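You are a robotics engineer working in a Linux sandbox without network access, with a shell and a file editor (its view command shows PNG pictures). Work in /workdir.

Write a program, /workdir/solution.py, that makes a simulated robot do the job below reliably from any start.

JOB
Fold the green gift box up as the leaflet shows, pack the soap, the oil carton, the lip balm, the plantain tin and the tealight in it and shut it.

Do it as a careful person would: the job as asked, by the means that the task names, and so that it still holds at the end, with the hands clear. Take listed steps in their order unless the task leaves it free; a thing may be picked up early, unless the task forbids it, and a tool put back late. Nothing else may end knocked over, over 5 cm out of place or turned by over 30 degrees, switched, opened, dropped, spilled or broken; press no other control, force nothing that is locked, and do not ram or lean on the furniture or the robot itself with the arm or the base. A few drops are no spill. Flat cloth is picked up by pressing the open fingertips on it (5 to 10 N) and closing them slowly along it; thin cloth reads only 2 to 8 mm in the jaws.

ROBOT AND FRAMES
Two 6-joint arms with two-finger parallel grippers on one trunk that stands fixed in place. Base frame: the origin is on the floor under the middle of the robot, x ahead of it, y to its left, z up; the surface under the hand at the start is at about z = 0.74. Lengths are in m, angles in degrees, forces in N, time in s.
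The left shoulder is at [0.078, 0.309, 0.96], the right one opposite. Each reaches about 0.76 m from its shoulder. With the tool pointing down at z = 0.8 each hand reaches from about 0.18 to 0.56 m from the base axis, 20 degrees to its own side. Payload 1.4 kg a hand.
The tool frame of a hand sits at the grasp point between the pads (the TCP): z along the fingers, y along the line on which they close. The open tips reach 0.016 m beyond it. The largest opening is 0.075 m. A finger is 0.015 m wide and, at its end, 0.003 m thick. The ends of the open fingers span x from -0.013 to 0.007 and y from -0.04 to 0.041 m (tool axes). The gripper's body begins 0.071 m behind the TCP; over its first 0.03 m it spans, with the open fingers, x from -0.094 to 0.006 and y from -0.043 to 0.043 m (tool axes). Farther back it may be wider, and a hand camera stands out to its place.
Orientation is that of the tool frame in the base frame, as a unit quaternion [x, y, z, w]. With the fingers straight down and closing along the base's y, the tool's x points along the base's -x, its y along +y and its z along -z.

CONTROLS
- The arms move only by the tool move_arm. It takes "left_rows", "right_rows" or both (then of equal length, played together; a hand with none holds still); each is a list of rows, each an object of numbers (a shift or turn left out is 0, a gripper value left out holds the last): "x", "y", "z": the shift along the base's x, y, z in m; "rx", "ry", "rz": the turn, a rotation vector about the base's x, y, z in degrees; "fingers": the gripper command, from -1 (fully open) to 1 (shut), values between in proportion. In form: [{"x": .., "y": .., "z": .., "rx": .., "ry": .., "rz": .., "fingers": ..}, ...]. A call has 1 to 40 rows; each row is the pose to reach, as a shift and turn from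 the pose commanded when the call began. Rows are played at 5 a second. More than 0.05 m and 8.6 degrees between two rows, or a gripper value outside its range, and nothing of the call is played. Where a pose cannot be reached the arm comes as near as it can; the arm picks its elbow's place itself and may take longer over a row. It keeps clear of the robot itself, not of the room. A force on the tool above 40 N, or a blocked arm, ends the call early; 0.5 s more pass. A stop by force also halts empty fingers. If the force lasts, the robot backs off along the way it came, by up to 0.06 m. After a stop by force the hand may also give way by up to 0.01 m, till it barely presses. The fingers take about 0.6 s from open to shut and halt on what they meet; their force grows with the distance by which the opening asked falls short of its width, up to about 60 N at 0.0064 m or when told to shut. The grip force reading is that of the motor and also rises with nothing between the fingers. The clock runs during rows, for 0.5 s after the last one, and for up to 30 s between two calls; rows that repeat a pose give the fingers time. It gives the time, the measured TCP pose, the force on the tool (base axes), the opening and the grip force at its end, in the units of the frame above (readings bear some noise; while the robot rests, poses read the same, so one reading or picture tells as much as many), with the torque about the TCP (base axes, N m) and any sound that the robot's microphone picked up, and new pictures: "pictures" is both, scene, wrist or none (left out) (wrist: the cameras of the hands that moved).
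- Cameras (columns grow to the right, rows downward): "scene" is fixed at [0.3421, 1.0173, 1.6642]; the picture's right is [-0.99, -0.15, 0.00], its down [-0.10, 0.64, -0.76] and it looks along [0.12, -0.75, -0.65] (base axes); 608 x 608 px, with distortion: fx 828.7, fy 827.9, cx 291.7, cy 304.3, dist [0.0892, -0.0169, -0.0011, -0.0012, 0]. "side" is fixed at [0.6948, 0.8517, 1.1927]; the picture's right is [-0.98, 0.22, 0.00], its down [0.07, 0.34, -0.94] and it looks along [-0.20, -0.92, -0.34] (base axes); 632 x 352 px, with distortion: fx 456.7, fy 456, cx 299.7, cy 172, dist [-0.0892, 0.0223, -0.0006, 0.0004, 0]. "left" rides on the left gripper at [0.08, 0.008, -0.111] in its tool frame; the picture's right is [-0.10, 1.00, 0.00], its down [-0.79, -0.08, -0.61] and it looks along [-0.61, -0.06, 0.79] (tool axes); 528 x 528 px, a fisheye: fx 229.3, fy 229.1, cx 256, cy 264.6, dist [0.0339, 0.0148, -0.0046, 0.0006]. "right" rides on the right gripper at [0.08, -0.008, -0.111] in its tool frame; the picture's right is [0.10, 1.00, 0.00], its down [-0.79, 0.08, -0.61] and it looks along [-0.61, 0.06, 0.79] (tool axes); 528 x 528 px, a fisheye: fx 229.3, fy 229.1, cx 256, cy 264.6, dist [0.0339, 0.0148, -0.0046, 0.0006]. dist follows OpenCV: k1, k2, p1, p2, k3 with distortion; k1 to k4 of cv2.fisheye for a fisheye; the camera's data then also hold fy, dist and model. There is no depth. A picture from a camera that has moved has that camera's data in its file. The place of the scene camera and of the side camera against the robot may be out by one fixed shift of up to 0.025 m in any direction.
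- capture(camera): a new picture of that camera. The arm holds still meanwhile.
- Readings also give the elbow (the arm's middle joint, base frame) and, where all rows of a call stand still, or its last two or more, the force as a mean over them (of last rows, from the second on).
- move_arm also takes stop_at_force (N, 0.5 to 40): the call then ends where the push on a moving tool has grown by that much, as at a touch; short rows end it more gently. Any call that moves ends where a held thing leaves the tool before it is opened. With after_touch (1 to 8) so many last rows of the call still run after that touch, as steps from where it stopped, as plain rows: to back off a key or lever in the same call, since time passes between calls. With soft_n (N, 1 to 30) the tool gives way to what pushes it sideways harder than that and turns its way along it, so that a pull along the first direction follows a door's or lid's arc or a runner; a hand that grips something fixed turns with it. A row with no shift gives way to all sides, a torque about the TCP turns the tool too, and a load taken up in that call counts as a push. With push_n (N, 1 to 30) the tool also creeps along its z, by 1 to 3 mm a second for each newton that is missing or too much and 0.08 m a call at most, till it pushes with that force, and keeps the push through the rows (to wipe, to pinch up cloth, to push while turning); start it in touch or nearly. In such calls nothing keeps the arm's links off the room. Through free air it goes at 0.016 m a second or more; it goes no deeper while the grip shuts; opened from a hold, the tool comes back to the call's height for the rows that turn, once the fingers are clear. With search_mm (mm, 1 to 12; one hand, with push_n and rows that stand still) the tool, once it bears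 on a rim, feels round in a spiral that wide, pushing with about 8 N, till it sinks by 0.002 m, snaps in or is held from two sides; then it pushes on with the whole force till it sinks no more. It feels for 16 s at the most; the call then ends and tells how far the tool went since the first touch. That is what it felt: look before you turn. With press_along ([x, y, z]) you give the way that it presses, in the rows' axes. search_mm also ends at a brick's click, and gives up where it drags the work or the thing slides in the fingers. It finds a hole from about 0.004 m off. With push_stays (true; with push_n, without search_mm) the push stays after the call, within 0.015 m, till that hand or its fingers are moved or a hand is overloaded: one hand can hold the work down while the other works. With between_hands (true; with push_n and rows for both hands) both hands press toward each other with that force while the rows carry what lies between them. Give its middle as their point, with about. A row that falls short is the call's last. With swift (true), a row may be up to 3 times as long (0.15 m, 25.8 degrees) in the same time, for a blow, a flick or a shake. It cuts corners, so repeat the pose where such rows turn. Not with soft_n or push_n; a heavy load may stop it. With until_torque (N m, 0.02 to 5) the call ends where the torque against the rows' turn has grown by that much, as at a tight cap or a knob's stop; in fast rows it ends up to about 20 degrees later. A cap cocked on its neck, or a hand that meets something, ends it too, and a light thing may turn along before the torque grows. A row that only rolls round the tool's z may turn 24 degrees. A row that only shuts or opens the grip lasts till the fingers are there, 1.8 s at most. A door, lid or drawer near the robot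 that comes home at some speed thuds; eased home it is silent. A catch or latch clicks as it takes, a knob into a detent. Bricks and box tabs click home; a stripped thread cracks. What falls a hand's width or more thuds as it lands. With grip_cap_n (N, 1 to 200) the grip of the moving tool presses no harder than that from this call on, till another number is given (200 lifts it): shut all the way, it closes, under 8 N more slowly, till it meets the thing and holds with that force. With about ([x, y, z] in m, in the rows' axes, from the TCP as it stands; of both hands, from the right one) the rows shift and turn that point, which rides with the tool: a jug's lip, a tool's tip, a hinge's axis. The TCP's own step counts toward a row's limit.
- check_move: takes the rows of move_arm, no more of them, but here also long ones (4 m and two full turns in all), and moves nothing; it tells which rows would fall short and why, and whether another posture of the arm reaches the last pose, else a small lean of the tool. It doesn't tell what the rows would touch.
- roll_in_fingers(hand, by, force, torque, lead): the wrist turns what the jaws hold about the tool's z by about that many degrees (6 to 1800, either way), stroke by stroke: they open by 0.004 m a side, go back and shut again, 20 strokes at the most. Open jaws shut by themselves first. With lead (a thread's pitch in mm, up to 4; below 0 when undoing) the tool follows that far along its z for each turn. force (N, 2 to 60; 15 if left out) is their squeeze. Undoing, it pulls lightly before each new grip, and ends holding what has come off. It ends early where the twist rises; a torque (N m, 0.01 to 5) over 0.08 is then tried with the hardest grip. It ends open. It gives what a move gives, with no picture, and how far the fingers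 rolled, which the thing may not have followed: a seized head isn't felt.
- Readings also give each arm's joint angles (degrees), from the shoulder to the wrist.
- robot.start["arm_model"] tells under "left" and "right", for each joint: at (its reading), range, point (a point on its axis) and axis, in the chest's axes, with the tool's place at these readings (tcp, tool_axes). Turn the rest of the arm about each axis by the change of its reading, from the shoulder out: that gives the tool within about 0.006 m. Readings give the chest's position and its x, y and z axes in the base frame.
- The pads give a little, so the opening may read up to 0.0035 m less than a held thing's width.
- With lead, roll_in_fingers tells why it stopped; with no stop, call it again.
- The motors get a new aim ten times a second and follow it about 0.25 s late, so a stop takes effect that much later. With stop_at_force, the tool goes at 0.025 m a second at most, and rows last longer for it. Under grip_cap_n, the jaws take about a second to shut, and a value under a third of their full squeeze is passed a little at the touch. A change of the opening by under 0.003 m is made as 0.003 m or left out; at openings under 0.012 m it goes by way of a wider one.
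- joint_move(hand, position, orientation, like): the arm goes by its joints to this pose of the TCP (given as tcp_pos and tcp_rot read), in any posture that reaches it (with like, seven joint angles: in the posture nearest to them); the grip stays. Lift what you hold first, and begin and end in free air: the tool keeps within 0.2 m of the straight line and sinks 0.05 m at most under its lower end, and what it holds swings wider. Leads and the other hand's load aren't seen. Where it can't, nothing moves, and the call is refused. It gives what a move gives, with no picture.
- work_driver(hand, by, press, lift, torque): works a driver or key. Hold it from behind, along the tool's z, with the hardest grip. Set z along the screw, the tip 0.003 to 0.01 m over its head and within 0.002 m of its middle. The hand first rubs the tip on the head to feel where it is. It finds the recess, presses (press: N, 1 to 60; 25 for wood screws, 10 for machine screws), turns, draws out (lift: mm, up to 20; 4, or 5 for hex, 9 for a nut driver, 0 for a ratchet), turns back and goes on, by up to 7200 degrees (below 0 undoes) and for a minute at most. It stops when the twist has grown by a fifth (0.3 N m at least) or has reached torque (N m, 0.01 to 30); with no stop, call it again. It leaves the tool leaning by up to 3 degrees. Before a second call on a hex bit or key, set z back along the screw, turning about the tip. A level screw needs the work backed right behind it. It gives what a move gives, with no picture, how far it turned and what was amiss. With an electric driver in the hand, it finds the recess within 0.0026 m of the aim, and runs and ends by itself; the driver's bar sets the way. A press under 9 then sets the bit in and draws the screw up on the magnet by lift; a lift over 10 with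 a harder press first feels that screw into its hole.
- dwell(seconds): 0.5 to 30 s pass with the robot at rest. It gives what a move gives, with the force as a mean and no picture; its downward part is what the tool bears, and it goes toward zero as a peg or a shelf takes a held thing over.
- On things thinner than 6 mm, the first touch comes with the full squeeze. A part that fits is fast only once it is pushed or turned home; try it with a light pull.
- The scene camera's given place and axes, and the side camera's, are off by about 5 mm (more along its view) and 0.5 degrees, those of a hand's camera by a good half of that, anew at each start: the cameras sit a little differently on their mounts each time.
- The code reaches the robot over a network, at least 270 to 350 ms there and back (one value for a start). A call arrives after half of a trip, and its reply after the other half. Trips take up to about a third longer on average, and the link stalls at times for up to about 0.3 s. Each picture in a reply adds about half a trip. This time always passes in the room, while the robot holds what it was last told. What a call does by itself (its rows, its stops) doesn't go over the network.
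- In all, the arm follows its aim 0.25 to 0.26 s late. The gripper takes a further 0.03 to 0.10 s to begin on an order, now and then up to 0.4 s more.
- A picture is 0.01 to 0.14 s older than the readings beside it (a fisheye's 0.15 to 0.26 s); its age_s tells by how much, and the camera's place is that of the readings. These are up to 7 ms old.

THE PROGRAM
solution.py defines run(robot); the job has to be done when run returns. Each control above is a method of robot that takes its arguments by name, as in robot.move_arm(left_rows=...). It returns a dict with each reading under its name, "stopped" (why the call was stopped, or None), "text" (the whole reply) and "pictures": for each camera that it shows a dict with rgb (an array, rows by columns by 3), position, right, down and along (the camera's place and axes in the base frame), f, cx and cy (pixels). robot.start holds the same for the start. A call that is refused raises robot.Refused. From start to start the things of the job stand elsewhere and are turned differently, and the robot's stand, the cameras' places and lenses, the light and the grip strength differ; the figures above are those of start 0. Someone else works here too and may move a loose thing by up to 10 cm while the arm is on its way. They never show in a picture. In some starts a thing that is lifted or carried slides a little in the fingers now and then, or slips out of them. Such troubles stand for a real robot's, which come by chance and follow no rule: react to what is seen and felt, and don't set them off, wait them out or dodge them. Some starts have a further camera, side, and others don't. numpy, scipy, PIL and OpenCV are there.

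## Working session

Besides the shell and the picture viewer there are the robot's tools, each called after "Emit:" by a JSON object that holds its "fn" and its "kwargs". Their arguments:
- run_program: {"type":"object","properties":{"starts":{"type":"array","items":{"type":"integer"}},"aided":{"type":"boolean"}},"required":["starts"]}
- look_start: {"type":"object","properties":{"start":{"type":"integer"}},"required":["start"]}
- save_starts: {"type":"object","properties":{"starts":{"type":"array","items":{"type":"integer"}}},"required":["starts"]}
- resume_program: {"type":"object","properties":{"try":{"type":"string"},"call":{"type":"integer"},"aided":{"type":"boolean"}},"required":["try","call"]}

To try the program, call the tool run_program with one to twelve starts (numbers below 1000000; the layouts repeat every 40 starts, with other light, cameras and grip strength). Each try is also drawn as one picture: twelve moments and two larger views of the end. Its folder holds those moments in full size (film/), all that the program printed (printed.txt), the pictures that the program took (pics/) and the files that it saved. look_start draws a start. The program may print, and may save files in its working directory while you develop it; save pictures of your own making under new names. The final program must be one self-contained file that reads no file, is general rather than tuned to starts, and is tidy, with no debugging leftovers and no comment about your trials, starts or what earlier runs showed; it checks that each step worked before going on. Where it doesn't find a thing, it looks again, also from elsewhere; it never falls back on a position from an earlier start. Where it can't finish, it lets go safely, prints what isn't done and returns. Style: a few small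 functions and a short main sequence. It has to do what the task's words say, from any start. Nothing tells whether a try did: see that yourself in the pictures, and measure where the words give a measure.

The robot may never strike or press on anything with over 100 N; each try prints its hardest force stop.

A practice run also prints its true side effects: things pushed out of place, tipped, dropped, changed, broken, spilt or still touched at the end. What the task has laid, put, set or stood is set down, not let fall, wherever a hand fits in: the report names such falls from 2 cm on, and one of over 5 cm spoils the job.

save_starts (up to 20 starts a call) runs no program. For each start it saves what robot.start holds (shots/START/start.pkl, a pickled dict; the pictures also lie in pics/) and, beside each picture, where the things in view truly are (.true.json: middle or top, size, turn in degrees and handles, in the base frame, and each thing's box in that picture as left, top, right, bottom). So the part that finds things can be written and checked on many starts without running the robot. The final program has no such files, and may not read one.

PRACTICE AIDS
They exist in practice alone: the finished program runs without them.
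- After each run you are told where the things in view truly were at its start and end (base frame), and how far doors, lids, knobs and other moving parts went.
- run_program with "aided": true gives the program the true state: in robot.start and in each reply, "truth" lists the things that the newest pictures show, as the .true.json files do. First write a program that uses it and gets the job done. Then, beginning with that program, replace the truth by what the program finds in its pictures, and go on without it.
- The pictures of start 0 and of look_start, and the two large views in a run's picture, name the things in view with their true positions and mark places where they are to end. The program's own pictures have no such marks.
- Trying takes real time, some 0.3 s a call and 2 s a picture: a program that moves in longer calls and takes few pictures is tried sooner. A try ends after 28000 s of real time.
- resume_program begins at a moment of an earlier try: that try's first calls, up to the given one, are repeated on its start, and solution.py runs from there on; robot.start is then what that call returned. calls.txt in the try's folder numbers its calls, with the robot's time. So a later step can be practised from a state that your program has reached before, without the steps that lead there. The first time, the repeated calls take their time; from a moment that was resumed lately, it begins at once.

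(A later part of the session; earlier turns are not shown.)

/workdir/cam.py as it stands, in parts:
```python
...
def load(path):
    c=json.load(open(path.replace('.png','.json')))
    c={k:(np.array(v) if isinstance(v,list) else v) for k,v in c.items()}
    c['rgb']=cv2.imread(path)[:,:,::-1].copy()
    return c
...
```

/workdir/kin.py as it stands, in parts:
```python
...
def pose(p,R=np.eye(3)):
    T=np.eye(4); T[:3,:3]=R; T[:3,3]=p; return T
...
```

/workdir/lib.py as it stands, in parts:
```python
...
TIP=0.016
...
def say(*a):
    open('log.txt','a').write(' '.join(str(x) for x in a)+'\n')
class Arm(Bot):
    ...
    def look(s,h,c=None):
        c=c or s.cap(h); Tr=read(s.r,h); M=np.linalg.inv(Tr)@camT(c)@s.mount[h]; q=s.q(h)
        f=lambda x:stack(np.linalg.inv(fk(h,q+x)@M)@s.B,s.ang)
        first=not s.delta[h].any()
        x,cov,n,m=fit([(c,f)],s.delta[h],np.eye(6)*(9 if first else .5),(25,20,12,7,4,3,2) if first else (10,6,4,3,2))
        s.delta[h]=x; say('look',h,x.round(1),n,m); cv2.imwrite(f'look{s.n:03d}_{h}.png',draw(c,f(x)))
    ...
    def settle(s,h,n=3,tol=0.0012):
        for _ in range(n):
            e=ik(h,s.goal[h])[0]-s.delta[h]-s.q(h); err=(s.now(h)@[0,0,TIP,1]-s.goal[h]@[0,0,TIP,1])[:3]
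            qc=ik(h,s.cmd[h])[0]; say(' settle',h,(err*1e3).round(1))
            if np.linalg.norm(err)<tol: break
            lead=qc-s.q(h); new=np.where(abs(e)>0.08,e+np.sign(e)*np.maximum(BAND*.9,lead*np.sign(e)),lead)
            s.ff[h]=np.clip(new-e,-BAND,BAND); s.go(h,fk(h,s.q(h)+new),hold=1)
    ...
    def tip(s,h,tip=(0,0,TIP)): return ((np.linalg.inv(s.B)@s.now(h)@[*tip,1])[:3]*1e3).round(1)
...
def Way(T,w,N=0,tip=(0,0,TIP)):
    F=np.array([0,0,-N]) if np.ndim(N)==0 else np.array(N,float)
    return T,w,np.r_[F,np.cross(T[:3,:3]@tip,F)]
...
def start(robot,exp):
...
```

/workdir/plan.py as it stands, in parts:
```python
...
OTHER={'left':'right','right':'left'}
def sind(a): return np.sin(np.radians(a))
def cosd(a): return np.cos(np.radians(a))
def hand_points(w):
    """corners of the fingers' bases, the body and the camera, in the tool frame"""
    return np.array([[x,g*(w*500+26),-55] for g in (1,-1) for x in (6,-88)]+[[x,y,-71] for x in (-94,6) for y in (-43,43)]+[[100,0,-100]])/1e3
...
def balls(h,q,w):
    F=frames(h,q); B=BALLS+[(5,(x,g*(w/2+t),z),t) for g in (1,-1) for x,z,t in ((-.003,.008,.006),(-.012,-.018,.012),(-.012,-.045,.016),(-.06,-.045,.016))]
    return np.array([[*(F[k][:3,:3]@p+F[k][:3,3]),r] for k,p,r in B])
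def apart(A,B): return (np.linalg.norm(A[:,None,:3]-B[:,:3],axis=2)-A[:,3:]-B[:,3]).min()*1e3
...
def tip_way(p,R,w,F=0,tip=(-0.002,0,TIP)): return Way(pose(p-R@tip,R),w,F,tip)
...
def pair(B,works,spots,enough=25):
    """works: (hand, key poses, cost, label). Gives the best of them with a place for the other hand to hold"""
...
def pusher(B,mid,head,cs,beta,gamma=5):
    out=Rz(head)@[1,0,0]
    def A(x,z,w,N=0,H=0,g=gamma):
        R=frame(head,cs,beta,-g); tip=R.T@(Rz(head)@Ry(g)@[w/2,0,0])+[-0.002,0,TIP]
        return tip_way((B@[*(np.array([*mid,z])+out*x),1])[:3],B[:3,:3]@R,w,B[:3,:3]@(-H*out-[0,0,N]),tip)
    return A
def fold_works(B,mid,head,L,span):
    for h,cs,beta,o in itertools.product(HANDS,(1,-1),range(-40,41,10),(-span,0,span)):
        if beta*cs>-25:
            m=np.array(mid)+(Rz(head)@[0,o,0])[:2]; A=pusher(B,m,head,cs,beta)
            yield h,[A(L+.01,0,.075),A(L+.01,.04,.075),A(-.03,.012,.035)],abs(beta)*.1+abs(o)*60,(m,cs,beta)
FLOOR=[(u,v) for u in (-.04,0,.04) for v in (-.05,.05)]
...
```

```bash
cd /workdir; cat kin.py; echo ------; cat box.py; echo -----; cat cam.py; echo ----; cat finger.py; echo; cat /tmp/lay.py
```

```text
import numpy as np
from scipy.spatial.transform import Rotation as Rot
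SH={'left':np.array([0.06,0.3,0.96]),'right':np.array([0.06,-0.3,0.96])}
D=np.diag([-1.,1,-1])
LO=np.array([-148,-88,2,-88,2,-118.]); HI=np.array([173,118,175,88,178,118.])
def Rx(a): a=np.radians(a); c,s=np.cos(a),np.sin(a); return np.array([[1,0,0],[0,c,-s],[0,s,c]])
def Ry(a): a=np.radians(a); c,s=np.cos(a),np.sin(a); return np.array([[c,0,s],[0,1,0],[-s,0,c]])
def Rz(a): a=np.radians(a); c,s=np.cos(a),np.sin(a); return np.array([[c,-s,0],[s,c,0],[0,0,1]])
def pose(p,R=np.eye(3)):
    T=np.eye(4); T[:3,:3]=R; T[:3,3]=p; return T
def frames(h,q):
    g=1 if h=='right' else -1
    R1=Rz(g*q[0]); p2=SH[h]+R1@[0.02,0,0]
    R2=R1@Ry(q[1]); p3=p2+R2@[0,0,0.264]
    R3=R2@Ry(q[2]-90); p4=p3+R3@[0.245,0,0.06]
    R4=R3@Ry(q[3]-90); w=p4+R4@[0,0,-0.074]
    R5=R4@Rx(-g*(q[4]-90)); R6=R5@Rz(-g*q[5])@D
    return [pose(SH[h],R1),pose(p2,R2),pose(p3,R3),pose(p4,R4),pose(w,R5),pose(w+R6@[0.044,0,0.1663],R6)]
def fk(h,q): return frames(h,q)[-1]
def ik(h,T):
    """joint angles and the margin (deg) to the nearest limit; negative if unreachable"""
    g=1 if h=='right' else -1
    R=T[:3,:3]; w=T[:3,3]-R@[0.044,0,0.1663]-SH[h]
    a=np.degrees(np.arctan2(w[1],w[0])); M=Rz(-a)@R@D
    b=np.degrees(np.arcsin(np.clip(-M[1,2],-1,1))); p=np.degrees(np.arctan2(M[0,2],M[2,2])); c=np.degrees(np.arctan2(M[1,0],M[1,1]))
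    r=np.hypot(w[0],w[1])-0.02+0.074*np.sin(np.radians(p)); z=w[2]+0.074*np.cos(np.radians(p))
    L1,L2=0.264,np.hypot(0.245,0.06); d=np.hypot(r,z)
    ce=(d*d-L1*L1-L2*L2)/(2*L1*L2); e=np.arccos(np.clip(ce,-1,1))
    q2=np.degrees(np.arctan2(r,z)-np.arctan2(L2*np.sin(e),L1+L2*np.cos(e))); q3=np.degrees(e+np.arctan2(0.06,0.245))
    q=np.array([g*a,q2,q3,p+180-q2-q3,90-g*b,-g*c])
    m=min((q-LO).min(),(HI-q).min(),(L1+L2-d)*1000)
    return q,m
def q6(q7): return np.delete(np.array(q7,float),2)
if __name__=='__main__':
    import pickle
    np.set_printoptions(precision=4,suppress=True)
    for h,q,p,r in [('left',[-0.8,43.4,0,95.6,45.2,11.2,-4.5],[0.4177,0.1422,0.9],[0.002,0.773,-0.635,0.001]),('right',[41.8,51.9,0,66.2,19.4,120.2,29.3],[0.5491,0.0507,0.8661],[-0.004,0.905,0.006,0.426])]:
        print(fk(h,q6(q))[:3,3],p,ik(h,pose(p,Rot.from_quat(r).as_matrix())),q)
def jac(h,q,tip=(0,0,0)):
    F=frames(h,q); g=1 if h=='right' else -1; p=(F[-1]@[*tip,1])[:3]
    ax=[g*F[0][:3,2],F[1][:3,1],F[2][:3,1],F[3][:3,1],-g*F[4][:3,0],-g*F[4][:3,2]]; at=[F[0],F[1],F[2],F[3],F[4],F[4]]
    return np.array([np.r_[np.cross(a,p-T[:3,3]),a] for a,T in zip(ax,at)]).T
------
import numpy as np, cv2
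from scipy.ndimage import map_coordinates
from kin import *
from cam import camT, proj, proj_c
CARD=0.0028; TABLE=0.74
def _both(half): return half+[(-u,v) for u,v in half[::-1]]
# name: parent, point on crease, crease axis, outline (mm in the flat blank)
PANELS={'floor':(None,(0,0),(1,0),_both([(101.5,66.5),(101.5,-66.5)])),
 'front':('floor',(0,66.5),(1,0),_both([(100.3,115.5),(100.3,66.5)])),
 'top':('front',(0,115.5),(1,0),_both([(97.5,122.4),(97.5,115.5)])),
 'inner':('top',(0,122.4),(1,0),_both([(37,169.5),(38,172.5),(71,172.5),(72,169.5),(94.6,169.5),(97.5,122.4)])),
 'back':('floor',(0,-66.5),(-1,0),_both([(100.3,-66.5),(100.3,-115.7)])),
 'lid':('back',(0,-115.7),(-1,0),_both([(97,-115.7),(97,-238.6)])),
 'flap':('lid',(0,-238.6),(-1,0),_both([(90.5,-238.6),(79.8,-276)]))}
for g,n in ((1,'+'),(-1,'-')):
    m=lambda pts:[(g*u,v) for u,v in pts][::g]
    PANELS['side'+n]=('floor',(g*101.5,0),(0,-g),m([(101.5,63.2),(149.1,63.2),(149.1,-63.2),(101.5,-63.2)]))
    PANELS['fear'+n]=('side'+n,(0,63.2),(1,0),m([(103,123.3),(137.7,123.3),(147.3,103),(147.4,63.2),(103,63.2)]))
    PANELS['bear'+n]=('side'+n,(0,-63.2),(-1,0),m([(103,-63.2),(147.4,-63.2),(147.3,-97),(138,-117.1),(103,-117.1)]))
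    PANELS['wing'+n]=('lid',(g*97,0),(0,-g),m([(97,-119.8),(110.6,-125.8),(120.8,-136.4),(130.4,-151.7),(136.9,-167),(136.9,-213),(97,-229)]))
NAMES=list(PANELS)
TRUE={'front wall':'front','wall top':'top','inner wall':'inner','back wall':'back','lid':'lid','lid flap':'flap'}
for s,n in (('left','+'),('right','-')): TRUE.update({s+' side':'side'+n,s+' front ear':'fear'+n,s+' back ear':'bear'+n,s+' lid wing':'wing'+n})
def panel_poses(ang):
    out={'floor':np.eye(4)}
    for n,(par,p,a,_) in PANELS.items():
        if par:
            t=ang.get(n,0.); R=Rx(t*a[0]) if a[0] else Ry(t*a[1]); c=np.array([p[0]/1e3,p[1]/1e3,CARD/2])
            out[n]=out[par]@pose(c-R@c,R)
    return out
def _samples(step=4.):
    P,N,I=[],[],[]
    for k,(_,_,_,poly) in enumerate(PANELS.values()):
        poly=np.array(poly,float)
        for a,b in zip(poly,np.roll(poly,-1,0)):
            l=np.linalg.norm(b-a); m=int(l/step) if l>8 else 0
            for s in (np.arange(m)+.5)/max(m,1): P.append([*(a+s*(b-a))/1e3,0]); N.append([(a-b)[1]/l,(b-a)[0]/l,0]); I.append(k)
    return np.array(P),np.array(N),np.array(I)
EP,EN,EI=_samples()
def place(Ts,I,P): return np.einsum('nij,nj->ni',Ts[I,:3,:3],P)+Ts[I,:3,3]
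def stack(C,ang):
    pp=panel_poses(ang); return C@np.array([pp[n] for n in NAMES])
def hidden(Ts,X,skip=None):
    """points X (camera frame) that some panel hides; panels in Ts are given in the camera frame"""
    out=np.zeros(len(X),bool)
    for k,n in enumerate(NAMES):
        Ti=np.linalg.inv(Ts[k]); o=Ti[:3,3]; d=X@Ti[:3,:3].T
        t=(CARD/2-o[2])/np.where(abs(d[:,2])<1e-9,1e-9,d[:,2]); q=(o[:2]+t[:,None]*d[:,:2])*1e3
        poly=cv2.convexHull(np.float32(PANELS[n][3]),clockwise=False)[:,0]; e=np.roll(poly,-1,0)-poly
        ins=((e[:,0]*(q[:,None,1]-poly[:,1])-e[:,1]*(q[:,None,0]-poly[:,0]))>=0).all(1)&(t>0)&(t<1)
        out|=ins if skip is None else ins&(skip!=k)
    return out
def rim(c,Ts,outline=True):
    """model edge points on the silhouette: panel coords, panel index, pixel, outward normal"""
    X=place(Ts,EI,EP); up=Ts[EI,:3,2]; Nw=np.einsum('nij,nj->ni',Ts[EI,:3,:3],EN)
    top=((X*Nw).sum(1)*(X*up).sum(1))<0
    P=EP+top[:,None]*[0,0,CARD]; X=place(Ts,EI,P); uv=proj_c(c,X)
    tn=proj_c(c,X+np.cross(up,Nw)*1e-4)-uv; n=np.c_[tn[:,1],-tn[:,0]]; n/=np.linalg.norm(n,axis=1)[:,None]+1e-12
    side=np.cross(np.cross(up,Nw),X); side/=np.linalg.norm(side,axis=1)[:,None]
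    side*=np.sign((side*(Nw+np.where(top,1,-1)[:,None]*up)).sum(1))[:,None]
    n*=np.sign(((proj_c(c,X+side*1e-4)-uv)*n).sum(1))[:,None]
    h,w=c['rgb'].shape[:2]; r=np.linalg.norm(X,axis=1)
    ok=(uv>5).all(1)&(uv[:,0]<w-5)&(uv[:,1]<h-5)&(X[:,2]>0.42*r)
    off=side*(3.5*r/c['f'])[:,None]
    ok&=~hidden(Ts,(X+off)*9)&~hidden(Ts,(X+off*.4)*9) if outline else ~hidden(Ts,X*.985,EI)
    return P[ok],EI[ok],uv[ok],n[ok]
def prep(c):
    if 'green' not in c:
        f=cv2.GaussianBlur(c['rgb'].astype(np.float32),(0,0),0.7)
        c['green']=(f[...,1]-f[...,0])/(f[...,1]+f[...,0]+20); c['value']=f.max(-1)
    return c
def edges(c,uv,n,R):
    s=np.arange(-R-2.5,R+2.6,.5); Q=uv[:,None]+s[None,:,None]*n[:,None]
    G,V=(map_coordinates(c[k],[Q[...,1],Q[...,0]],order=1) for k in ('green','value'))
    cr=(G[:,4:-6]>0.02)&(G[:,5:-5]<=0.02)&(G[:,10:]<-0.05)&(G[:,:-10]>0.08)&(V[:,10:]>45)
    k=np.argmin(np.where(cr,abs(s[4:-6]),999),1); i=np.arange(len(k)); ok=cr[i,k]; k=k+4
    return ok,uv+(s[k]+.5*(G[i,k]-0.02)/(G[i,k]-G[i,k+1]+1e-9))[:,None]*n
def fit(views,x0,cov,radii=(20,12,7,4,3,2)):
    """views: (picture, function from the parameters to the panels' poses in its camera frame)"""
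    x=x0.copy(); W=np.linalg.inv(cov); sd=np.sqrt(np.diag(cov))
    for R in radii:
        obs=[]
        for c,f in views:
            P,I,uv,n=rim(prep(c),f(x)); ok,E=edges(c,uv,n,R); obs.append((c,f,P[ok],I[ok],E[ok],n[ok],len(ok)))
        res=lambda x:np.concatenate([((proj_c(c,place(f(x),I,P))-E)*n).sum(1) for c,f,P,I,E,n,_ in obs])
        r=res(x); J=np.array([(res(x+np.eye(len(x))[k]*sd[k]*1e-3)-r)/(sd[k]*1e-3) for k in range(len(x))]).T
        dx=np.zeros(len(x)); sc=max(R/4,.5)
        for _ in range(5):
            w=1/(1+((r+J@dx)/sc)**2)/(3*sc)**2; H=J.T@(J*w[:,None])+W
            dx=-np.linalg.solve(H,J.T@(w*r)+W@(x-x0))
        x=x+dx
    r=res(x)
    return x,np.linalg.inv(H),int((abs(r)<1).sum()),sum(o[-1] for o in obs)
def draw(c,Ts,scale=1):
    im=cv2.resize(c['rgb'][:,:,::-1],None,fx=scale,fy=scale,interpolation=cv2.INTER_CUBIC)
    for o,col in ((False,(255,0,255)),(True,(0,0,255))):
        for p in rim(c,Ts,o)[2]: cv2.circle(im,tuple(np.round(((p+.5)*scale-.5)*8).astype(int).tolist()),6,col,-1,cv2.LINE_AA,3)
    return im
-----
import numpy as np, cv2, json, pickle
def load(path):
    c=json.load(open(path.replace('.png','.json')))
    c={k:(np.array(v) if isinstance(v,list) else v) for k,v in c.items()}
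    c['rgb']=cv2.imread(path)[:,:,::-1].copy()
    return c
def camT(c):
    T=np.eye(4); R=np.c_[c['right'],c['down'],c['along']]
    u,_,vt=np.linalg.svd(R); T[:3,:3]=u@vt; T[:3,3]=c['position']; return T
def proj_c(c,P):
    x,y,z=P[...,0],P[...,1],P[...,2]; d=c.get('dist',np.zeros(5))
    if c.get('model')=='fisheye':
        r=np.hypot(x,y)+1e-12; t=np.arctan2(r,z); t2=t*t
        s=t*(1+t2*(d[0]+t2*(d[1]+t2*(d[2]+t2*d[3]))))/r
        a,b=x*s,y*s
    else:
        a,b=x/z,y/z; r2=a*a+b*b; k=1+r2*(d[0]+r2*(d[1]+r2*d[4]))
        a,b=a*k+2*d[2]*a*b+d[3]*(r2+2*a*a),b*k+d[2]*(r2+2*b*b)+2*d[3]*a*b
    return np.stack([c['f']*a+c['cx'],c.get('fy',c['f'])*b+c['cy']],-1)
def proj(c,P,T=None):
    T=camT(c) if T is None else T
    return proj_c(c,(np.asarray(P)-T[:3,3])@T[:3,:3])
def rays_c(c,uv):
    uv=np.asarray(uv,float); K=np.array([[c['f'],0,c['cx']],[0,c.get('fy',c['f']),c['cy']],[0,0,1]])
    if c.get('model')=='fisheye':
        a=(uv[...,0]-c['cx'])/c['f']; b=(uv[...,1]-c['cy'])/c['fy']; r=np.hypot(a,b)+1e-12; t=r.copy(); d=c['dist']
        for _ in range(12):
            t2=t*t; t=r/(1+t2*(d[0]+t2*(d[1]+t2*(d[2]+t2*d[3]))))
        return np.stack([a/r*np.sin(t),b/r*np.sin(t),np.cos(t)],-1)
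    p=cv2.undistortPoints(uv.reshape(-1,1,2),K,np.array(c['dist'],float)).reshape(uv.shape)
    v=np.concatenate([p,np.ones(p.shape[:-1]+(1,))],-1); return v/np.linalg.norm(v,axis=-1,keepdims=True)
def sample(c,P,T=None):
    uv=proj(c,P,T).astype(np.float32)
    return cv2.remap(c['rgb'],uv[...,0],uv[...,1],cv2.INTER_CUBIC)
def pinhole(c,look,up,fov=50,n=600,T=None):
    T=camT(c) if T is None else T
    z=np.asarray(look)-T[:3,3]; z/=np.linalg.norm(z); x=np.cross(z,up); x/=np.linalg.norm(x); y=np.cross(z,x)
    g=np.linspace(-1,1,n)*np.tan(np.radians(fov/2)); X,Y=np.meshgrid(g,g)
    return sample(c,T[:3,3]+z+X[...,None]*x+Y[...,None]*y,T)
import glob, os
def loadrun(d):
    L=pickle.load(open(d+'/log.pkl','rb'))
    for name in ['left','right','scene','side']:
        fs=[f for f in sorted(glob.glob(d+f'/pics/*_{name}.png')) if not os.path.basename(f).startswith('000')]
        rs=[r for r in L if name in r['pictures']]
        for r,f in zip(rs[::-1],fs[::-1]): r['pictures'][name]['rgb']=cv2.imread(f)[:,:,::-1].copy(); r['pictures'][name]['file']=f
    return L
----
import numpy as np, cv2
from scipy.ndimage import map_coordinates
from scipy.spatial.transform import Rotation as Rot
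from kin import pose
from cam import proj
# outline of a finger as its camera sees it (tool frame, mm; y from the pad's face)
OUT=np.array([[-36,0,-30],[-31.1,0,-22],[-27.3,0,-16],[-23.6,0,-10],[-20.3,0,-5],[-17.1,0,0],[-12.9,0,5],[-7.6,0,11],[-5,.3,15.4],[6,3.6,8],[6,5.1,0],[6,6.9,-10],[6,8.9,-16],[6,11.4,-22],[6,14.8,-30],[6,18.1,-38.]])
def outline(c,M,w,O):
    uv=np.array([proj(c,(O+[0,w*500,0])*[1,g,1]/1e3,M) for g in (1,-1)]); t=np.gradient(uv,axis=1)
    n=np.stack([-t[...,1],t[...,0]],-1)*np.array([-1,1])[:,None,None]
    return uv.reshape(-1,2),(n/np.linalg.norm(n,axis=-1,keepdims=True)).reshape(-1,2)
def mount(c,M,w,O=OUT):
    V=np.log(cv2.GaussianBlur(c['rgb'].astype(np.float32),(0,0),0.7).max(-1)+60); x=np.zeros(6); sd=np.array([3,3,3,.3,.3,.3])
    at=lambda x:M@pose(x[:3]/1e3,Rot.from_rotvec(x[3:],degrees=True).as_matrix())
    for R in (18,12,8,5,3,2,2):
        uv,n=outline(c,at(x),w,O); s=np.arange(-R,R+.01,.1); Q=uv[:,None]+s[:,None]*n[:,None]
        g=lambda d:map_coordinates(V,(Q+d*n[:,None]).T[::-1],order=1).T
        G=g(1)-g(-1); G=G-.5*np.maximum(g(-2)-4.9,0); k=G.argmax(1); r=s[k]; ok=G.max(1)>.15
        J=np.array([((outline(c,at(x+e*.01),w,O)[0]-uv)*n).sum(1)/.01 for e in np.eye(6)]).T; dx=np.zeros(6)
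        for _ in range(6):
            W=ok/(1+((r-J@dx)/max(R/5,.4))**2)/max(R/5,.4)**2
            dx=np.linalg.solve(J.T@(J*W[:,None])+np.diag(1/sd**2),J.T@(W*r)-x/sd**2)
        x=x+dx
    return at(x),x,np.where(ok,r-J@dx,np.nan)

import sys; sys.path.insert(0,'/workdir')
import json
from kin import *
L=[]
for s in range(40):
    T={}
    for c in ('scene','left','right','side'):
        try:
            for t in json.load(open(f'/workdir/shots/{s}/pics/000_{c}.true.json'))['things']: T[t['name']]=t
        except FileNotFoundError: pass
    L.append(T)
def gp(w): return np.array([[x,g*(w*500+t),z] for g in (1,-1) for x,t,z in ((6,26,-55),(-88,26,-55))]+[[x,y,-71] for x in (-94,6) for y in (-43,43)]+[[95,0,-100]])/1e3
def score(h,B,mid,head,cs,beta,Lp,lean=34):
    m=99; out=Rz(head)@[1,0,0]
    for phi,w,r in ((-3,Lp+.01,0),(lean,Lp,0),(0,0,Lp-.018),(40,0,Lp-.018)):
        R=Rz(head)@Ry(-phi)@Rx(beta)@Rz(90*cs)@D; n=Rz(head)@Ry(-phi)
        T=B@pose(np.array([*mid,0.003])+n@[w/2,0,r]-R@[0,0,0.016],R)
        P=gp(w)@T[:3,:3].T+T[:3,3]
        m=min(m,ik(h,T)[1],(P[:,2].min()-0.745)*1e3,((P[:,0]-0.17)*1e3)[P[:,2]>0.82].min(initial=99))
    return m
def best(B,mid,head,Lp,span=0.04):
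    t=Rz(head)@[0,1,0]
    return max((round(score(h,B,np.array(mid)+t[:2]*o,head,cs,b,Lp)),-abs(b),h[0],cs,b,o) for h in ('left','right') for cs in (1,-1) for b in range(-40,41,10) for o in (-span,0,span))
if __name__=='__main__':
  for s,T in enumerate(L):
    b=T['green gift box']; B=pose([*b['centre'][:2],.74],Rz(b['yaw']-180))
    f=lambda r:'%4d %s%+d b%3d'%(r[0],r[2],r[3],r[4])
    print('%2d'%s,b['centre'][:2],round((b['yaw'])%360-180),'near',f(best(B,(-.1015,0),180,.0476)),'far',f(best(B,(.1015,0),0,.0476)),'flap',f(best(B,(0,-.2386),-90,.0374,.06)),'nw',f(best(B,(-.097,-.19),180,.04,.01)),'fw',f(best(B,(.097,-.19),0,.04,.01)))
```

View /workdir/start0/pics/000_scene.png

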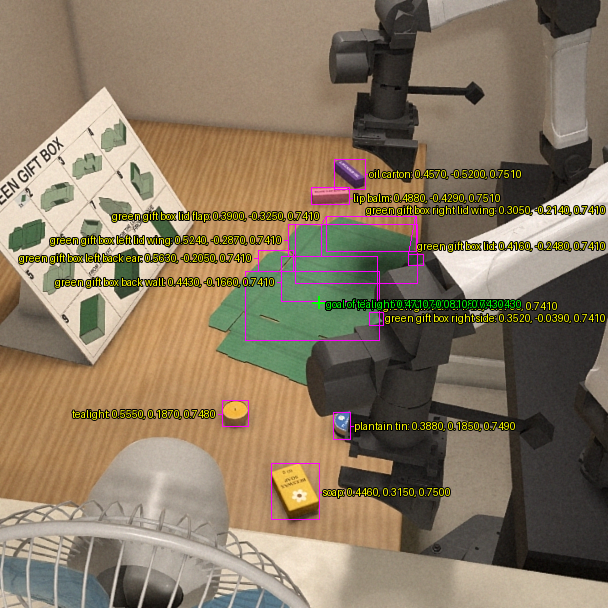

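```bash
cd /workdir; ls runs; ls v; python3 -c "
import json;print(json.dumps(json.load(open('shots/24/pics/000_scene.true.json')))[:5000])"; nproc; cat mont.py
```

```text
003_start3
004_start3
005_start3
006_start3
007_start3
008_start3
009_start3
010_start3
011_start3
012_start3
013_start3
014_start3
015_start3
016_start3
017_start3
018_start3
019_start3
020_start3
021_start3
022_start3
023_start24
024_start24
025_start24
025_start36
025_start76
026_start104
026_start24
026_start64
027_start24
027_start64
028_start24
028_start64
a.png
{"time_s": 0.0, "things": [{"name": "green gift box", "centre": [0.398, -0.106, 0.741], "size": [0.203, 0.133, 0.003], "yaw": 156.0, "tilt": 0, "foot_top_z": [0.74, 0.743], "box": [214, 288, 337, 352]}, {"name": "soap", "centre": [0.339, 0.307, 0.75], "size": [0.044, 0.07, 0.021], "yaw": -7.0, "tilt": 0, "foot_top_z": [0.74, 0.761], "box": [423, 481, 481, 546]}, {"name": "green gift box inside", "top": [0.397, -0.107, 0.743], "size": [0.176, 0.096], "yaw": 156.0}, {"name": "oil carton", "centre": [0.38, -0.518, 0.751], "size": [0.023, 0.084, 0.022], "yaw": 153.0, "tilt": 0, "foot_top_z": [0.74, 0.762], "box": [188, 163, 205, 197]}, {"name": "lip balm", "centre": [0.389, -0.411, 0.751], "size": [0.023, 0.074, 0.022], "yaw": -65.0, "tilt": 0, "foot_top_z": [0.74, 0.762], "box": [194, 195, 229, 226]}, {"name": "plantain tin", "centre": [0.345, 0.199, 0.749], "size": [0.04, 0.04, 0.019], "yaw": 168.0, "tilt": 0, "foot_top_z": [0.74, 0.759], "box": [386, 431, 415, 462]}, {"name": "tealight", "centre": [0.458, 0.235, 0.748], "size": [0.038, 0.038, 0.017], "yaw": -103.0, "tilt": 0, "foot_top_z": [0.74, 0.757], "box": [332, 488, 361, 521]}, {"name": "green gift box lid", "centre": [0.325, -0.267, 0.741], "moves": "turns", "axis": [-0.91, 0.41,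 0.0], "pivot": [0.35, -0.211, 0.741], "now": -0.0, "shut_open": [90.0, 0.0], "box": [220, 225, 325, 272]}, {"name": "green gift box back wall", "centre": [0.361, -0.189, 0.741], "moves": "turns", "axis": [-0.91, 0.41, 0.0], "pivot": [0.371, -0.166, 0.741], "now": -0.0, "shut_open": [90.0, 0.0], "box": [217, 268, 330, 292]}, {"name": "green gift box left lid wing", "centre": [0.429, -0.317, 0.741], "handles": [[0.438, -0.334, 0.741]], "moves": "turns", "axis": [-0.41, -0.91, 0.0], "pivot": [0.413, -0.307, 0.741], "now": 0.0, "shut_open": [90.0, 0.0], "box": [199, 230, 221, 271]}, {"name": "green gift box lid flap", "centre": [0.292, -0.342, 0.741], "handles": [[0.286, -0.353, 0.741]], "moves": "turns", "axis": [-0.91, 0.41, 0.0], "pivot": [0.3, -0.323, 0.741], "now": 0.0, "shut_open": [90.0, 0.0], "box": [224, 212, 317, 227]}, {"name": "green gift box right front ear", "centre": [0.321, 0.03, 0.741], "handles": [[0.335, 0.049, 0.741]], "moves": "turns", "axis": [0.91, -0.41, 0.0], "pivot": [0.309, 0.004, 0.741], "now": -0.0, "shut_open": [90.0, 0.0], "box": [339, 344, 369, 376]}, {"name": "green gift box left back ear", "centre": [0.476, -0.24, 0.741], "handles": [[0.458, -0.255, 0.741]], "moves": "turns", "axis": [-0.91, 0.41, 0.0], "pivot": [0.488, -0.215, 0.741], "now": 0.0, "shut_open": [90.0, 0.0], "box": [190, 271, 216, 294]}, {"name": "green gift box right lid wing", "centre": [0.219, -0.222, 0.741], "handles": [[0.201, -0.227, 0.741]], "moves": "turns", "axis": [0.41, 0.91, 0.0], "pivot": [0.237, -0.227, 0.741], "now": 0.0, "shut_open": [90.0, 0.0], "box": [320, 227, 344, 267]}, {"name": "green gift box right back ear", "centre": [0.246, -0.137, 0.741], "handles": [[0.241, -0.157, 0.741]], "moves": "turns", "axis": [-0.91, 0.41, 0.0], "pivot": [0.257, -0.111, 0.741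], "now": 0.0, "shut_open": [90.0, 0.0], "box": [329, 267, 356, 290]}, {"name": "green gift box right side", "centre": [0.283, -0.054, 0.741], "moves": "turns", "axis": [0.41, 0.91, 0.0], "pivot": [0.306, -0.064, 0.741], "now": 0.0, "shut_open": [90.0, 0.0], "box": [330, 288, 366, 346]}]}
2
import sys, cv2, numpy as np
def mont(files, cols, size=None, labels=None):
    ims=[cv2.imread(f) if isinstance(f,str) else f for f in files]
    if size: ims=[cv2.resize(i,(size,int(size*i.shape[0]/i.shape[1])),interpolation=cv2.INTER_AREA if size<i.shape[1] else cv2.INTER_CUBIC) for i in ims]
    h=max(i.shape[0] for i in ims); w=max(i.shape[1] for i in ims)
    rows=(len(ims)+cols-1)//cols
    out=np.zeros((rows*h,cols*w,3),np.uint8)
    for k,i in enumerate(ims):
        r,c=divmod(k,cols); out[r*h:r*h+i.shape[0],c*w:c*w+i.shape[1]]=i
        if labels: cv2.putText(out,str(labels[k]),(c*w+4,r*h+16),0,0.55,(0,255,255),2)
    return out
```

```bash
cd /workdir; cat > work.py <<'EOF'
from plan import *
import os
START=int(os.getcwd().split('start')[-1]) if 'start' in os.getcwd() else 0
def tips(b,h):
    w=b.r[h+'_width']; return [b.tip(h,(-0.002,g*w/2,TIP)) for g in (1,-1)]
def tell(b,h,tag):
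    A,C=tips(b,h); say(b.n,'t%d'%b.r['time'],tag,h[0],A,C if b.r[h+'_width']>.004 else '','F',np.round(b.r[h+'_ft_force']),b.box['centre'][:2],b.box['yaw'],b.box['tilt'],' '.join('%s=%d'%(k,round(v)) for k,v in b.ang.items() if abs(v)>0.7))
def see(b,h): b.look(h,b.r['pictures'][h])
def home(h):
    g=1 if h=='left' else -1
    return pose([0.28,g*0.45,0.96],Rz(g*30)@D)
def lowest(T,w): return (np.r_[hand_points(w),[[0,w/2,TIP],[0,-w/2,TIP]]]@T[2,:3]+T[2,3]).min()-TABLE
def raised(T,w,safe): return pose([0,0,max(0,safe-lowest(T,w))])@T
def route(h,A,Z,w,safe):
    """poses from A to Z by the joints, lifted over the box"""
    qa,qz=(ik(h,raised(T,w,safe))[0] for T in (A,Z)); n=int(abs(qa-qz).max()/5)+2
    return [raised(fk(h,qa+t*(qz-qa)),w,safe) for t in np.linspace(0,1,n)]+[Z]
def travel(b,h,way,safe=0.07,**kw):
    w=max(way[1],b.w[h]); P=route(h,b.goal[h],way[0],w,safe); o=OTHER[h]
    S=balls(o,ik(o,b.goal[o])[0],b.w[o]); g=min(apart(balls(h,ik(h,T)[0],w),S) for T in P)
    if g<8: say('travel gap',h,round(g))
    b.run(h,Way(P[0],b.w[h]),*[Way(T,way[1]) for T in P[1:]],step=0.045,turn=8,**kw)
def park(b,h,safe=.07): travel(b,h,Way(home(h),0.075),safe,hold=0)
def hold(b,h,spot,N=15,safe=.07,w=0):
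    s,R=spot; p=(b.B@[*s,CARD,1])[:3]; A=lambda z,N=0:tip_way(p+[0,0,z],R,w,N)
    travel(b,h,A(safe),safe,hold=2,pic='wrist'); see(b,h)
    b.run(h,A(.03),A(.02),A(.012),A(.007),A(.003),A(0),A(0,2),A(0,5),A(0,9),A(0,N),hold=0); tell(b,h,'hold')
def release(b,h,safe=.07):
    T,w=b.goal[h],b.w[h]
    b.run(h,*[Way(pose([0,0,z])@T,w) for z in (0,.005,.012,.025,safe)],hold=0)
def flip(b,h,label,head,L,top=160,H=4,safe=.07,dbg=False):
    mid,cs,beta=label; B=b.B.copy(); A=pusher(B,mid,head,cs,beta); W=.06
    travel(b,h,A(L+.01,.035,W),safe,hold=2,pic='wrist'); see(b,h); A=pusher(b.B.copy(),mid,head,cs,beta)
    b.run(h,A(L+.008,.008,W),step=.008,hold=0); b.settle(h,2)
    b.run(h,A(L+.008,.004,W),A(L+.008,0,W),A(L+.008,0,W,2.5),*[A(x,0,W,2.5) for x in (L+.005,L+.002,L)],A(L-.001,0,W,2.5,2),A(L-.002,0,W,2,H),hold=1); tell(b,h,'edge')
    def arc(th):
        under=np.interp(th,[35,90],[0,.017]); f=np.interp(th,[30,50],[1,0])
        if th<=90: return A(L*cosd(th)+.0014*sind(th)-.002*f,L*sind(th)-under,W,0,H*f)
        r=L-.017; return A(r*cosd(th)+.0014*sind(th),r*sind(th)+.0014*(1-cosd(th)),np.interp(th,[90,120],[W,.035]))
    ths=[0,2,4,6,9,12,16,20,25,30,35,40,45,52,60,70,80,90,*np.linspace(100,top,7)]
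    for part in ([ths[:6],ths[6:10],ths[10:14],ths[14:]] if dbg else [ths]):
        b.run(h,*map(arc,part),hold=1); tell(b,h,'arc%d'%part[-1])
    b.run(h,*map(arc,np.linspace(top,90,6)),A(.012,L-.012,.04),A(.015,L+.02,.04),hold=2,pic='wrist'); tell(b,h,'up')
def fold(b,mid,head,L,span,spots,top=160,**kw):
    r=pair(b.B,fold_works(b.B,mid,head,L,span),spots); _,h,label,spot,m=r; say('plan',h,label,spot[0],m)
    o=OTHER[h]; park(b,h); hold(b,o,spot); flip(b,h,label,head,L,top,**kw); release(b,o); park(b,o)
EOF
cat > solution.py <<'EOF'
import sys; sys.path.insert(0,'/workdir')
from work import *
def run(robot): start(robot,exp)
def exp(b):
    park(b,'left'); park(b,'right')
    fold(b,(.1015,0),0,.0476,.04,FLOOR,dbg=START<40)
    fold(b,(-.1015,0),180,.0476,.04,FLOOR,dbg=START<40)
EOF
python3 mock.py 24; python3 mock.py 36
```

```text
time 93.00000000000001 calls 32
plan right (array([0.1015, 0.    ]), 1, 0) (-0.04, -0.05) (25, 44, 55)
margin right 1.5583988862668718
plan left (array([-0.1015,  0.    ]), 1, 10) (0.04, -0.05) (52, 46, 25)

time 95.4 calls 32
plan right (array([0.1015, 0.    ]), 1, 10) (-0.04, -0.05) (54, 60, 35)
travel gap left -2
plan left (array([-0.1015,  0.    ]), 1, 10) (0.04, -0.05) (45, 33, 28)
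```

Emit:
{"fn": "run_program", "kwargs": {"starts": [24,64,76,43], "aided": true}}

```text
start 24: the program ran to its end; ended at 46 s after 16 calls; force stops 0; side effects: none; picture: runs/029_start24/film.png
truly, at the start (base frame, m): green gift box middle [0.398, -0.106, 0.741], turned 156.0 degrees; soap middle [0.339, 0.307, 0.75], turned -7.0 degrees; green gift box inside top [0.397, -0.107, 0.743], turned 156.0 degrees; oil carton middle [0.38, -0.518, 0.751], turned 153.0 degrees; lip balm middle [0.389, -0.411, 0.751], turned -65.0 degrees; plantain tin middle [0.345, 0.199, 0.749], turned 168.0 degrees; tealight middle [0.458, 0.235, 0.748], turned -103.0 degrees; green gift box lid middle [0.325, -0.267, 0.741], turned to -0.0 degrees (shut 90.0, open 0.0); green gift box back wall middle [0.361, -0.189, 0.741], turned to -0.0 degrees (shut 90.0, open 0.0); green gift box left lid wing middle [0.429, -0.317, 0.741], turned to 0.0 degrees (shut 90.0, open 0.0); green gift box lid flap middle [0.292, -0.342, 0.741], turned to 0.0 degrees (shut 90.0, open 0.0); green gift box right front ear middle [0.321, 0.03, 0.741], turned to -0.0 degrees (shut 90.0, open 0.0); green gift box left back ear middle [0.476, -0.24, 0.741], turned to 0.0 degrees (shut 90.0, open 0.0); green gift box right lid wing middle [0.219, -0.222, 0.741], turned to 0.0 degrees (shut 90.0, open 0.0); green gift box right back ear middle [0.246, -0.137, 0.741], turned to 0.0 degrees (shut 90.0, open 0.0); green gift box right side middle [0.283, -0.054, 0.741], turned to 0.0 degrees (shut 90.0, open 0.0)
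truly, at the end (base frame, m): green gift box middle [0.399, -0.107, 0.742], turned 156.0 degrees; soap middle [0.339, 0.307, 0.75], turned -7.0 degrees; green gift box inside top [0.399, -0.109, 0.743], turned 156.0 degrees; oil carton middle [0.38, -0.518, 0.751], turned 153.0 degrees; lip balm middle [0.389, -0.411, 0.751], turned -65.0 degrees; plantain tin middle [0.345, 0.199, 0.749], turned 168.0 degrees; tealight middle [0.458, 0.235, 0.748], turned -103.0 degrees; green gift box left side middle [0.514, -0.159, 0.742], turned to 0.8 degrees (shut 90.0, open 0.0); green gift box back wall middle [0.362, -0.19, 0.742], turned to 0.0 degrees (shut 90.0, open 0.0); green gift box right back ear middle [0.247, -0.138, 0.742], turned to 0.1 degrees (shut 90.0, open 0.0); green gift box right side middle [0.284, -0.055, 0.742], turned to 0.1 degrees (shut 90.0, open 0.0); green gift box left back ear middle [0.477, -0.241, 0.742], turned to 0.1 degrees (shut 90.0, open 0.0); green gift box left front ear middle [0.552, -0.074, 0.742], turned to -0.0 degrees (shut 90.0, open 0.0); green gift box lid middle [0.327, -0.269, 0.742], turned to -0.0 degrees (shut 90.0, open 0.0); green gift box front wall middle [0.437, -0.024, 0.742], turned to -0.0 degrees (shut 90.0, open 0.0); green gift box right lid wing middle [0.22, -0.224, 0.742], turned to -0.0 degrees (shut 90.0, open 0.0)
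truly, parts that move: green gift box lid turns from 90 (shut) to 0 (open) degrees: -0 at the start, -0 to -0 on the way, -0 at the end; green gift box back wall turns from 90 (shut) to 0 (open) degrees: -0 at the start, -0 to 0.1 on the way, 0 at the end; green gift box left lid wing turns from 90 (shut) to 0 (open) degrees: 0 at the start, 0 to 0 on the way, 0 at the end; green gift box lid flap turns from 90 (shut) to 0 (open) degrees: 0 at the start, 0 to 0 on the way, 0 at the end; green gift box right front ear turns from 90 (shut) to 0 (open) degrees: -0 at the start, -0 to -0 on the way, -0 at the end; green gift box left back ear turns from 90 (shut) to 0 (open) degrees: 0 at the start, 0 to 0.1 on the way, 0.1 at the end; green gift box right lid wing turns from 90 (shut) to 0 (open) degrees: 0 at the start, 0 to 0 on the way, -0 at the end; green gift box right back ear turns from 90 (shut) to 0 (open) degrees: 0 at the start, 0 to 0.1 on the way, 0.1 at the end

start 64: the program ran to its end; ended at 43 s after 13 calls; force stops 0; side effects: none; picture: runs/029_start64/film.png
truly, at the start (base frame, m): green gift box middle [0.398, -0.106, 0.741], turned 156.0 degrees; soap middle [0.34, 0.307, 0.75], turned -7.0 degrees; green gift box inside top [0.397, -0.107, 0.743], turned 156.0 degrees; oil carton middle [0.379, -0.518, 0.751], turned 153.0 degrees; lip balm middle [0.389, -0.411, 0.751], turned -65.0 degrees; plantain tin middle [0.345, 0.198, 0.749], turned 168.0 degrees; tealight middle [0.458, 0.235, 0.748], turned -103.0 degrees; green gift box right front ear middle [0.321, 0.03, 0.741], turned to -0.0 degrees (shut 90.0, open 0.0); green gift box right side middle [0.283, -0.054, 0.741], turned to 0.0 degrees (shut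 90.0, open 0.0); green gift box inner wall middle [0.458, 0.028, 0.741], turned to -0.0 degrees (shut 90.0, open 0.0); green gift box wall top middle [0.447, 0.003, 0.741], turned to -0.0 degrees (shut 90.0, open 0.0); green gift box front wall middle [0.436, -0.023, 0.741], turned to -0.0 degrees (shut 90.0, open 0.0); green gift box lid middle [0.325, -0.267, 0.741], turned to -0.0 degrees (shut 90.0, open 0.0); green gift box back wall middle [0.36, -0.189, 0.741], turned to -0.0 degrees (shut 90.0, open 0.0); green gift box right lid wing middle [0.219, -0.223, 0.741], turned to 0.0 degrees (shut 90.0, open 0.0); green gift box lid flap middle [0.291, -0.342, 0.741], turned to 0.0 degrees (shut 90.0, open 0.0)
truly, at the end (base frame, m): green gift box middle [0.399, -0.106, 0.741], turned 156.0 degrees; soap middle [0.34, 0.307, 0.75], turned -7.0 degrees; green gift box inside top [0.398, -0.108, 0.743], turned 156.0 degrees; oil carton middle [0.379, -0.518, 0.751], turned 153.0 degrees; lip balm middle [0.389, -0.411, 0.751], turned -65.0 degrees; plantain tin middle [0.345, 0.198, 0.749], turned 168.0 degrees; tealight middle [0.458, 0.235, 0.748], turned -103.0 degrees; green gift box left side middle [0.514, -0.158, 0.742], turned to 0.1 degrees (shut 90.0, open 0.0); green gift box back wall middle [0.361, -0.19, 0.742], turned to 0.0 degrees (shut 90.0, open 0.0); green gift box right back ear middle [0.246, -0.137, 0.742], turned to 0.1 degrees (shut 90.0, open 0.0); green gift box right side middle [0.284, -0.055, 0.742], turned to 0.1 degrees (shut 90.0, open 0.0); green gift box left back ear middle [0.476, -0.241, 0.742], turned to 0.1 degrees (shut 90.0, open 0.0); green gift box left front ear middle [0.551, -0.074, 0.742], turned to -0.0 degrees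 (shut 90.0, open 0.0); green gift box lid middle [0.326, -0.268, 0.742], turned to -0.0 degrees (shut 90.0, open 0.0); green gift box front wall middle [0.436, -0.023, 0.742], turned to 0.0 degrees (shut 90.0, open 0.0); green gift box right lid wing middle [0.219, -0.223, 0.742], turned to 0.0 degrees (shut 90.0, open 0.0)
truly, parts that move: green gift box right front ear turns from 90 (shut) to 0 (open) degrees: -0 at the start, -0 to -0 on the way, -0 at the end; green gift box right side turns from 90 (shut) to 0 (open) degrees: 0 at the start, 0 to 0.1 on the way, 0.1 at the end; green gift box inner wall turns from 90 (shut) to 0 (open) degrees: -0 at the start, -0 to -0 on the way, -0 at the end; green gift box wall top turns from 90 (shut) to 0 (open) degrees: -0 at the start, -0 to -0 on the way, -0 at the end; green gift box front wall turns from 90 (shut) to 0 (open) degrees: -0 at the start, -0 to -0 on the way, 0 at the end; green gift box lid turns from 90 (shut) to 0 (open) degrees: -0 at the start, -0 to -0 on the way, -0 at the end; green gift box back wall turns from 90 (shut) to 0 (open) degrees: -0 at the start, -0 to 0.1 on the way, 0 at the end; green gift box right lid wing turns from 90 (shut) to 0 (open) degrees: 0 at the start, 0 to 0 on the way, 0 at the end

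start 76: the program ran to its end; ended at 88 s after 25 calls; force stops 0; side effects: none; picture: runs/029_start76/film.png
truly, at the start (base frame, m): green gift box middle [0.394, -0.103, 0.741], turned 160.0 degrees; soap middle [0.365, 0.305, 0.75], turned -100.0 degrees; green gift box inside top [0.394, -0.105, 0.743], turned 160.0 degrees; oil carton middle [0.372, -0.458, 0.751], turned -80.0 degrees; lip balm middle [0.388, -0.408, 0.751], turned -90.0 degrees; plantain tin middle [0.292, 0.226, 0.749], turned -100.0 degrees; tealight middle [0.415, 0.19, 0.748], turned 2.0 degrees; green gift box right front ear middle [0.307, 0.026, 0.741], turned to -0.0 degrees (shut 90.0, open 0.0); green gift box right side middle [0.275, -0.061, 0.741], turned to 0.0 degrees (shut 90.0, open 0.0); green gift box lid middle [0.334, -0.27, 0.741], turned to -0.0 degrees (shut 90.0, open 0.0); green gift box back wall middle [0.363, -0.189, 0.741], turned to -0.0 degrees (shut 90.0, open 0.0); green gift box front wall middle [0.425, -0.018, 0.741], turned to -0.0 degrees (shut 90.0, open 0.0); green gift box wall top middle [0.434, 0.009, 0.741], turned to -0.0 degrees (shut 90.0, open 0.0); green gift box inner wall middle [0.444, 0.034, 0.741], turned to -0.0 degrees (shut 90.0, open 0.0); green gift box right lid wing middle [0.225, -0.234, 0.741], turned to 0.0 degrees (shut 90.0, open 0.0); green gift box lid flap middle [0.306, -0.347, 0.741], turned to 0.0 degrees (shut 90.0, open 0.0)
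truly, at the end (base frame, m): green gift box middle [0.395, -0.103, 0.741], turned 160.0 degrees; soap middle [0.365, 0.305, 0.75], turned -100.0 degrees; green gift box inside top [0.395, -0.104, 0.743], turned 160.0 degrees; oil carton middle [0.372, -0.458, 0.751], turned -80.0 degrees; lip balm middle [0.388, -0.408, 0.751], turned -90.0 degrees; plantain tin middle [0.292, 0.226, 0.749], turned -100.0 degrees; tealight middle [0.415, 0.19, 0.748], turned 2.0 degrees; green gift box right side middle [0.277, -0.06, 0.742], turned to 0.8 degrees (shut 90.0, open 0.0); green gift box right back ear middle [0.246, -0.145, 0.742], turned to 0.1 degrees (shut 90.0, open 0.0); green gift box right front ear middle [0.308, 0.027, 0.742], turned to -0.0 degrees (shut 90.0, open 0.0); green gift box back wall middle [0.364, -0.188, 0.742], turned to 0.0 degrees (shut 90.0, open 0.0); green gift box front wall middle [0.426, -0.017, 0.742], turned to 0.0 degrees (shut 90.0, open 0.0); green gift box wall top middle [0.436, 0.009, 0.742], turned to 0.0 degrees (shut 90.0, open 0.0); green gift box inner wall middle [0.445, 0.035, 0.742], turned to -0.0 degrees (shut 90.0, open 0.0); green gift box right lid wing middle [0.226, -0.233, 0.742], turned to -0.0 degrees (shut 90.0, open 0.0); green gift box lid middle [0.335, -0.269, 0.742], turned to -0.0 degrees (shut 90.0, open 0.0)
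truly, parts that move: green gift box right front ear turns from 90 (shut) to 0 (open) degrees: -0 at the start, -0 to -0 on the way, -0 at the end; green gift box right side turns from 90 (shut) to 0 (open) degrees: 0 at the start, 0 to 0.8 on the way, 0.8 at the end; green gift box lid turns from 90 (shut) to 0 (open) degrees: -0 at the start, -0 to -0 on the way, -0 at the end; green gift box back wall turns from 90 (shut) to 0 (open) degrees: -0 at the start, -0 to 0.1 on the way, 0 at the end; green gift box front wall turns from 90 (shut) to 0 (open) degrees: -0 at the start, -0 to -0 on the way, 0 at the end; green gift box wall top turns from 90 (shut) to 0 (open) degrees: -0 at the start, -0 to -0 on the way, 0 at the end; green gift box inner wall turns from 90 (shut) to 0 (open) degrees: -0 at the start, -0 to -0 on the way, -0 at the end; green gift box right lid wing turns from 90 (shut) to 0 (open) degrees: 0 at the start, 0 to 0 on the way, -0 at the end

start 43: the program ran to its end; ended at 8 s after 2 calls; force stops 0; side effects: none; picture: runs/029_start43/film.png
truly, at the start (base frame, m): green gift box middle [0.477, 0.001, 0.741], turned 172.0 degrees; soap middle [0.408, 0.374, 0.75], turned 77.0 degrees; green gift box inside top [0.477, -0.001, 0.743], turned 172.0 degrees; oil carton middle [0.396, -0.38, 0.751], turned -65.0 degrees; lip balm middle [0.394, -0.317, 0.751], turned -94.0 degrees; plantain tin middle [0.339, 0.295, 0.749], turned -113.0 degrees; tealight middle [0.486, 0.3, 0.748], turned -102.0 degrees; green gift box right front ear middle [0.366, 0.11, 0.741], turned to -0.0 degrees (shut 90.0, open 0.0); green gift box inner wall middle [0.499, 0.146, 0.741], turned to -0.0 degrees (shut 90.0,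 open 0.0); green gift box wall top middle [0.495, 0.119, 0.741], turned to -0.0 degrees (shut 90.0, open 0.0); green gift box right side middle [0.353, 0.019, 0.741], turned to 0.0 degrees (shut 90.0, open 0.0); green gift box front wall middle [0.491, 0.091, 0.741], turned to -0.0 degrees (shut 90.0, open 0.0); green gift box right back ear middle [0.34, -0.071, 0.741], turned to 0.0 degrees (shut 90.0, open 0.0); green gift box right lid wing middle [0.337, -0.161, 0.741], turned to 0.0 degrees (shut 90.0, open 0.0); green gift box back wall middle [0.464, -0.089, 0.741], turned to -0.0 degrees (shut 90.0, open 0.0); green gift box lid middle [0.452, -0.175, 0.741], turned to -0.0 degrees (shut 90.0, open 0.0)
truly, at the end (base frame, m): green gift box middle [0.477, 0.001, 0.741], turned 172.0 degrees; soap middle [0.408, 0.374, 0.75], turned 77.0 degrees; green gift box inside top [0.477, -0.001, 0.743], turned 172.0 degrees; oil carton middle [0.396, -0.38, 0.751], turned -65.0 degrees; lip balm middle [0.394, -0.317, 0.751], turned -94.0 degrees; plantain tin middle [0.339, 0.295, 0.749], turned -113.0 degrees; tealight middle [0.486, 0.3, 0.748], turned -102.0 degrees; green gift box lid flap middle [0.44, -0.255, 0.741], turned to 0.0 degrees (shut 90.0, open 0.0); lavender oil bottle middle [0.18, 0.76, 0.94], turned -140.0 degrees; green gift box right lid wing middle [0.337, -0.161, 0.741], turned to 0.0 degrees (shut 90.0, open 0.0); green gift box lid middle [0.452, -0.175, 0.741], turned to -0.0 degrees (shut 90.0, open 0.0); green gift box right front ear middle [0.366, 0.11, 0.741], turned to -0.0 degrees (shut 90.0, open 0.0); desk fan middle [0.441, 0.825, 1.099], turned -176.0 degrees; green gift box inner wall middle [0.499, 0.146, 0.741], turned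 to -0.0 degrees (shut 90.0, open 0.0); green gift box right back ear middle [0.34, -0.071, 0.741], turned to 0.0 degrees (shut 90.0, open 0.0); green gift box left lid wing middle [0.566, -0.194, 0.741], turned to 0.0 degrees (shut 90.0, open 0.0)
truly, parts that move: green gift box right front ear turns from 90 (shut) to 0 (open) degrees: -0 at the start, -0 to -0 on the way, -0 at the end; green gift box inner wall turns from 90 (shut) to 0 (open) degrees: -0 at the start, -0 to -0 on the way, -0 at the end; green gift box wall top turns from 90 (shut) to 0 (open) degrees: -0 at the start, -0 to -0 on the way, -0 at the end; green gift box right side turns from 90 (shut) to 0 (open) degrees: 0 at the start, 0 to 0 on the way, 0 at the end; green gift box front wall turns from 90 (shut) to 0 (open) degrees: -0 at the start, -0 to -0 on the way, -0 at the end; green gift box right back ear turns from 90 (shut) to 0 (open) degrees: 0 at the start, 0 to 0 on the way, 0 at the end; green gift box right lid wing turns from 90 (shut) to 0 (open) degrees: 0 at the start, 0 to 0 on the way, 0 at the end; green gift box back wall turns from 90 (shut) to 0 (open) degrees: -0 at the start, -0 to -0 on the way, -0 at the end
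```

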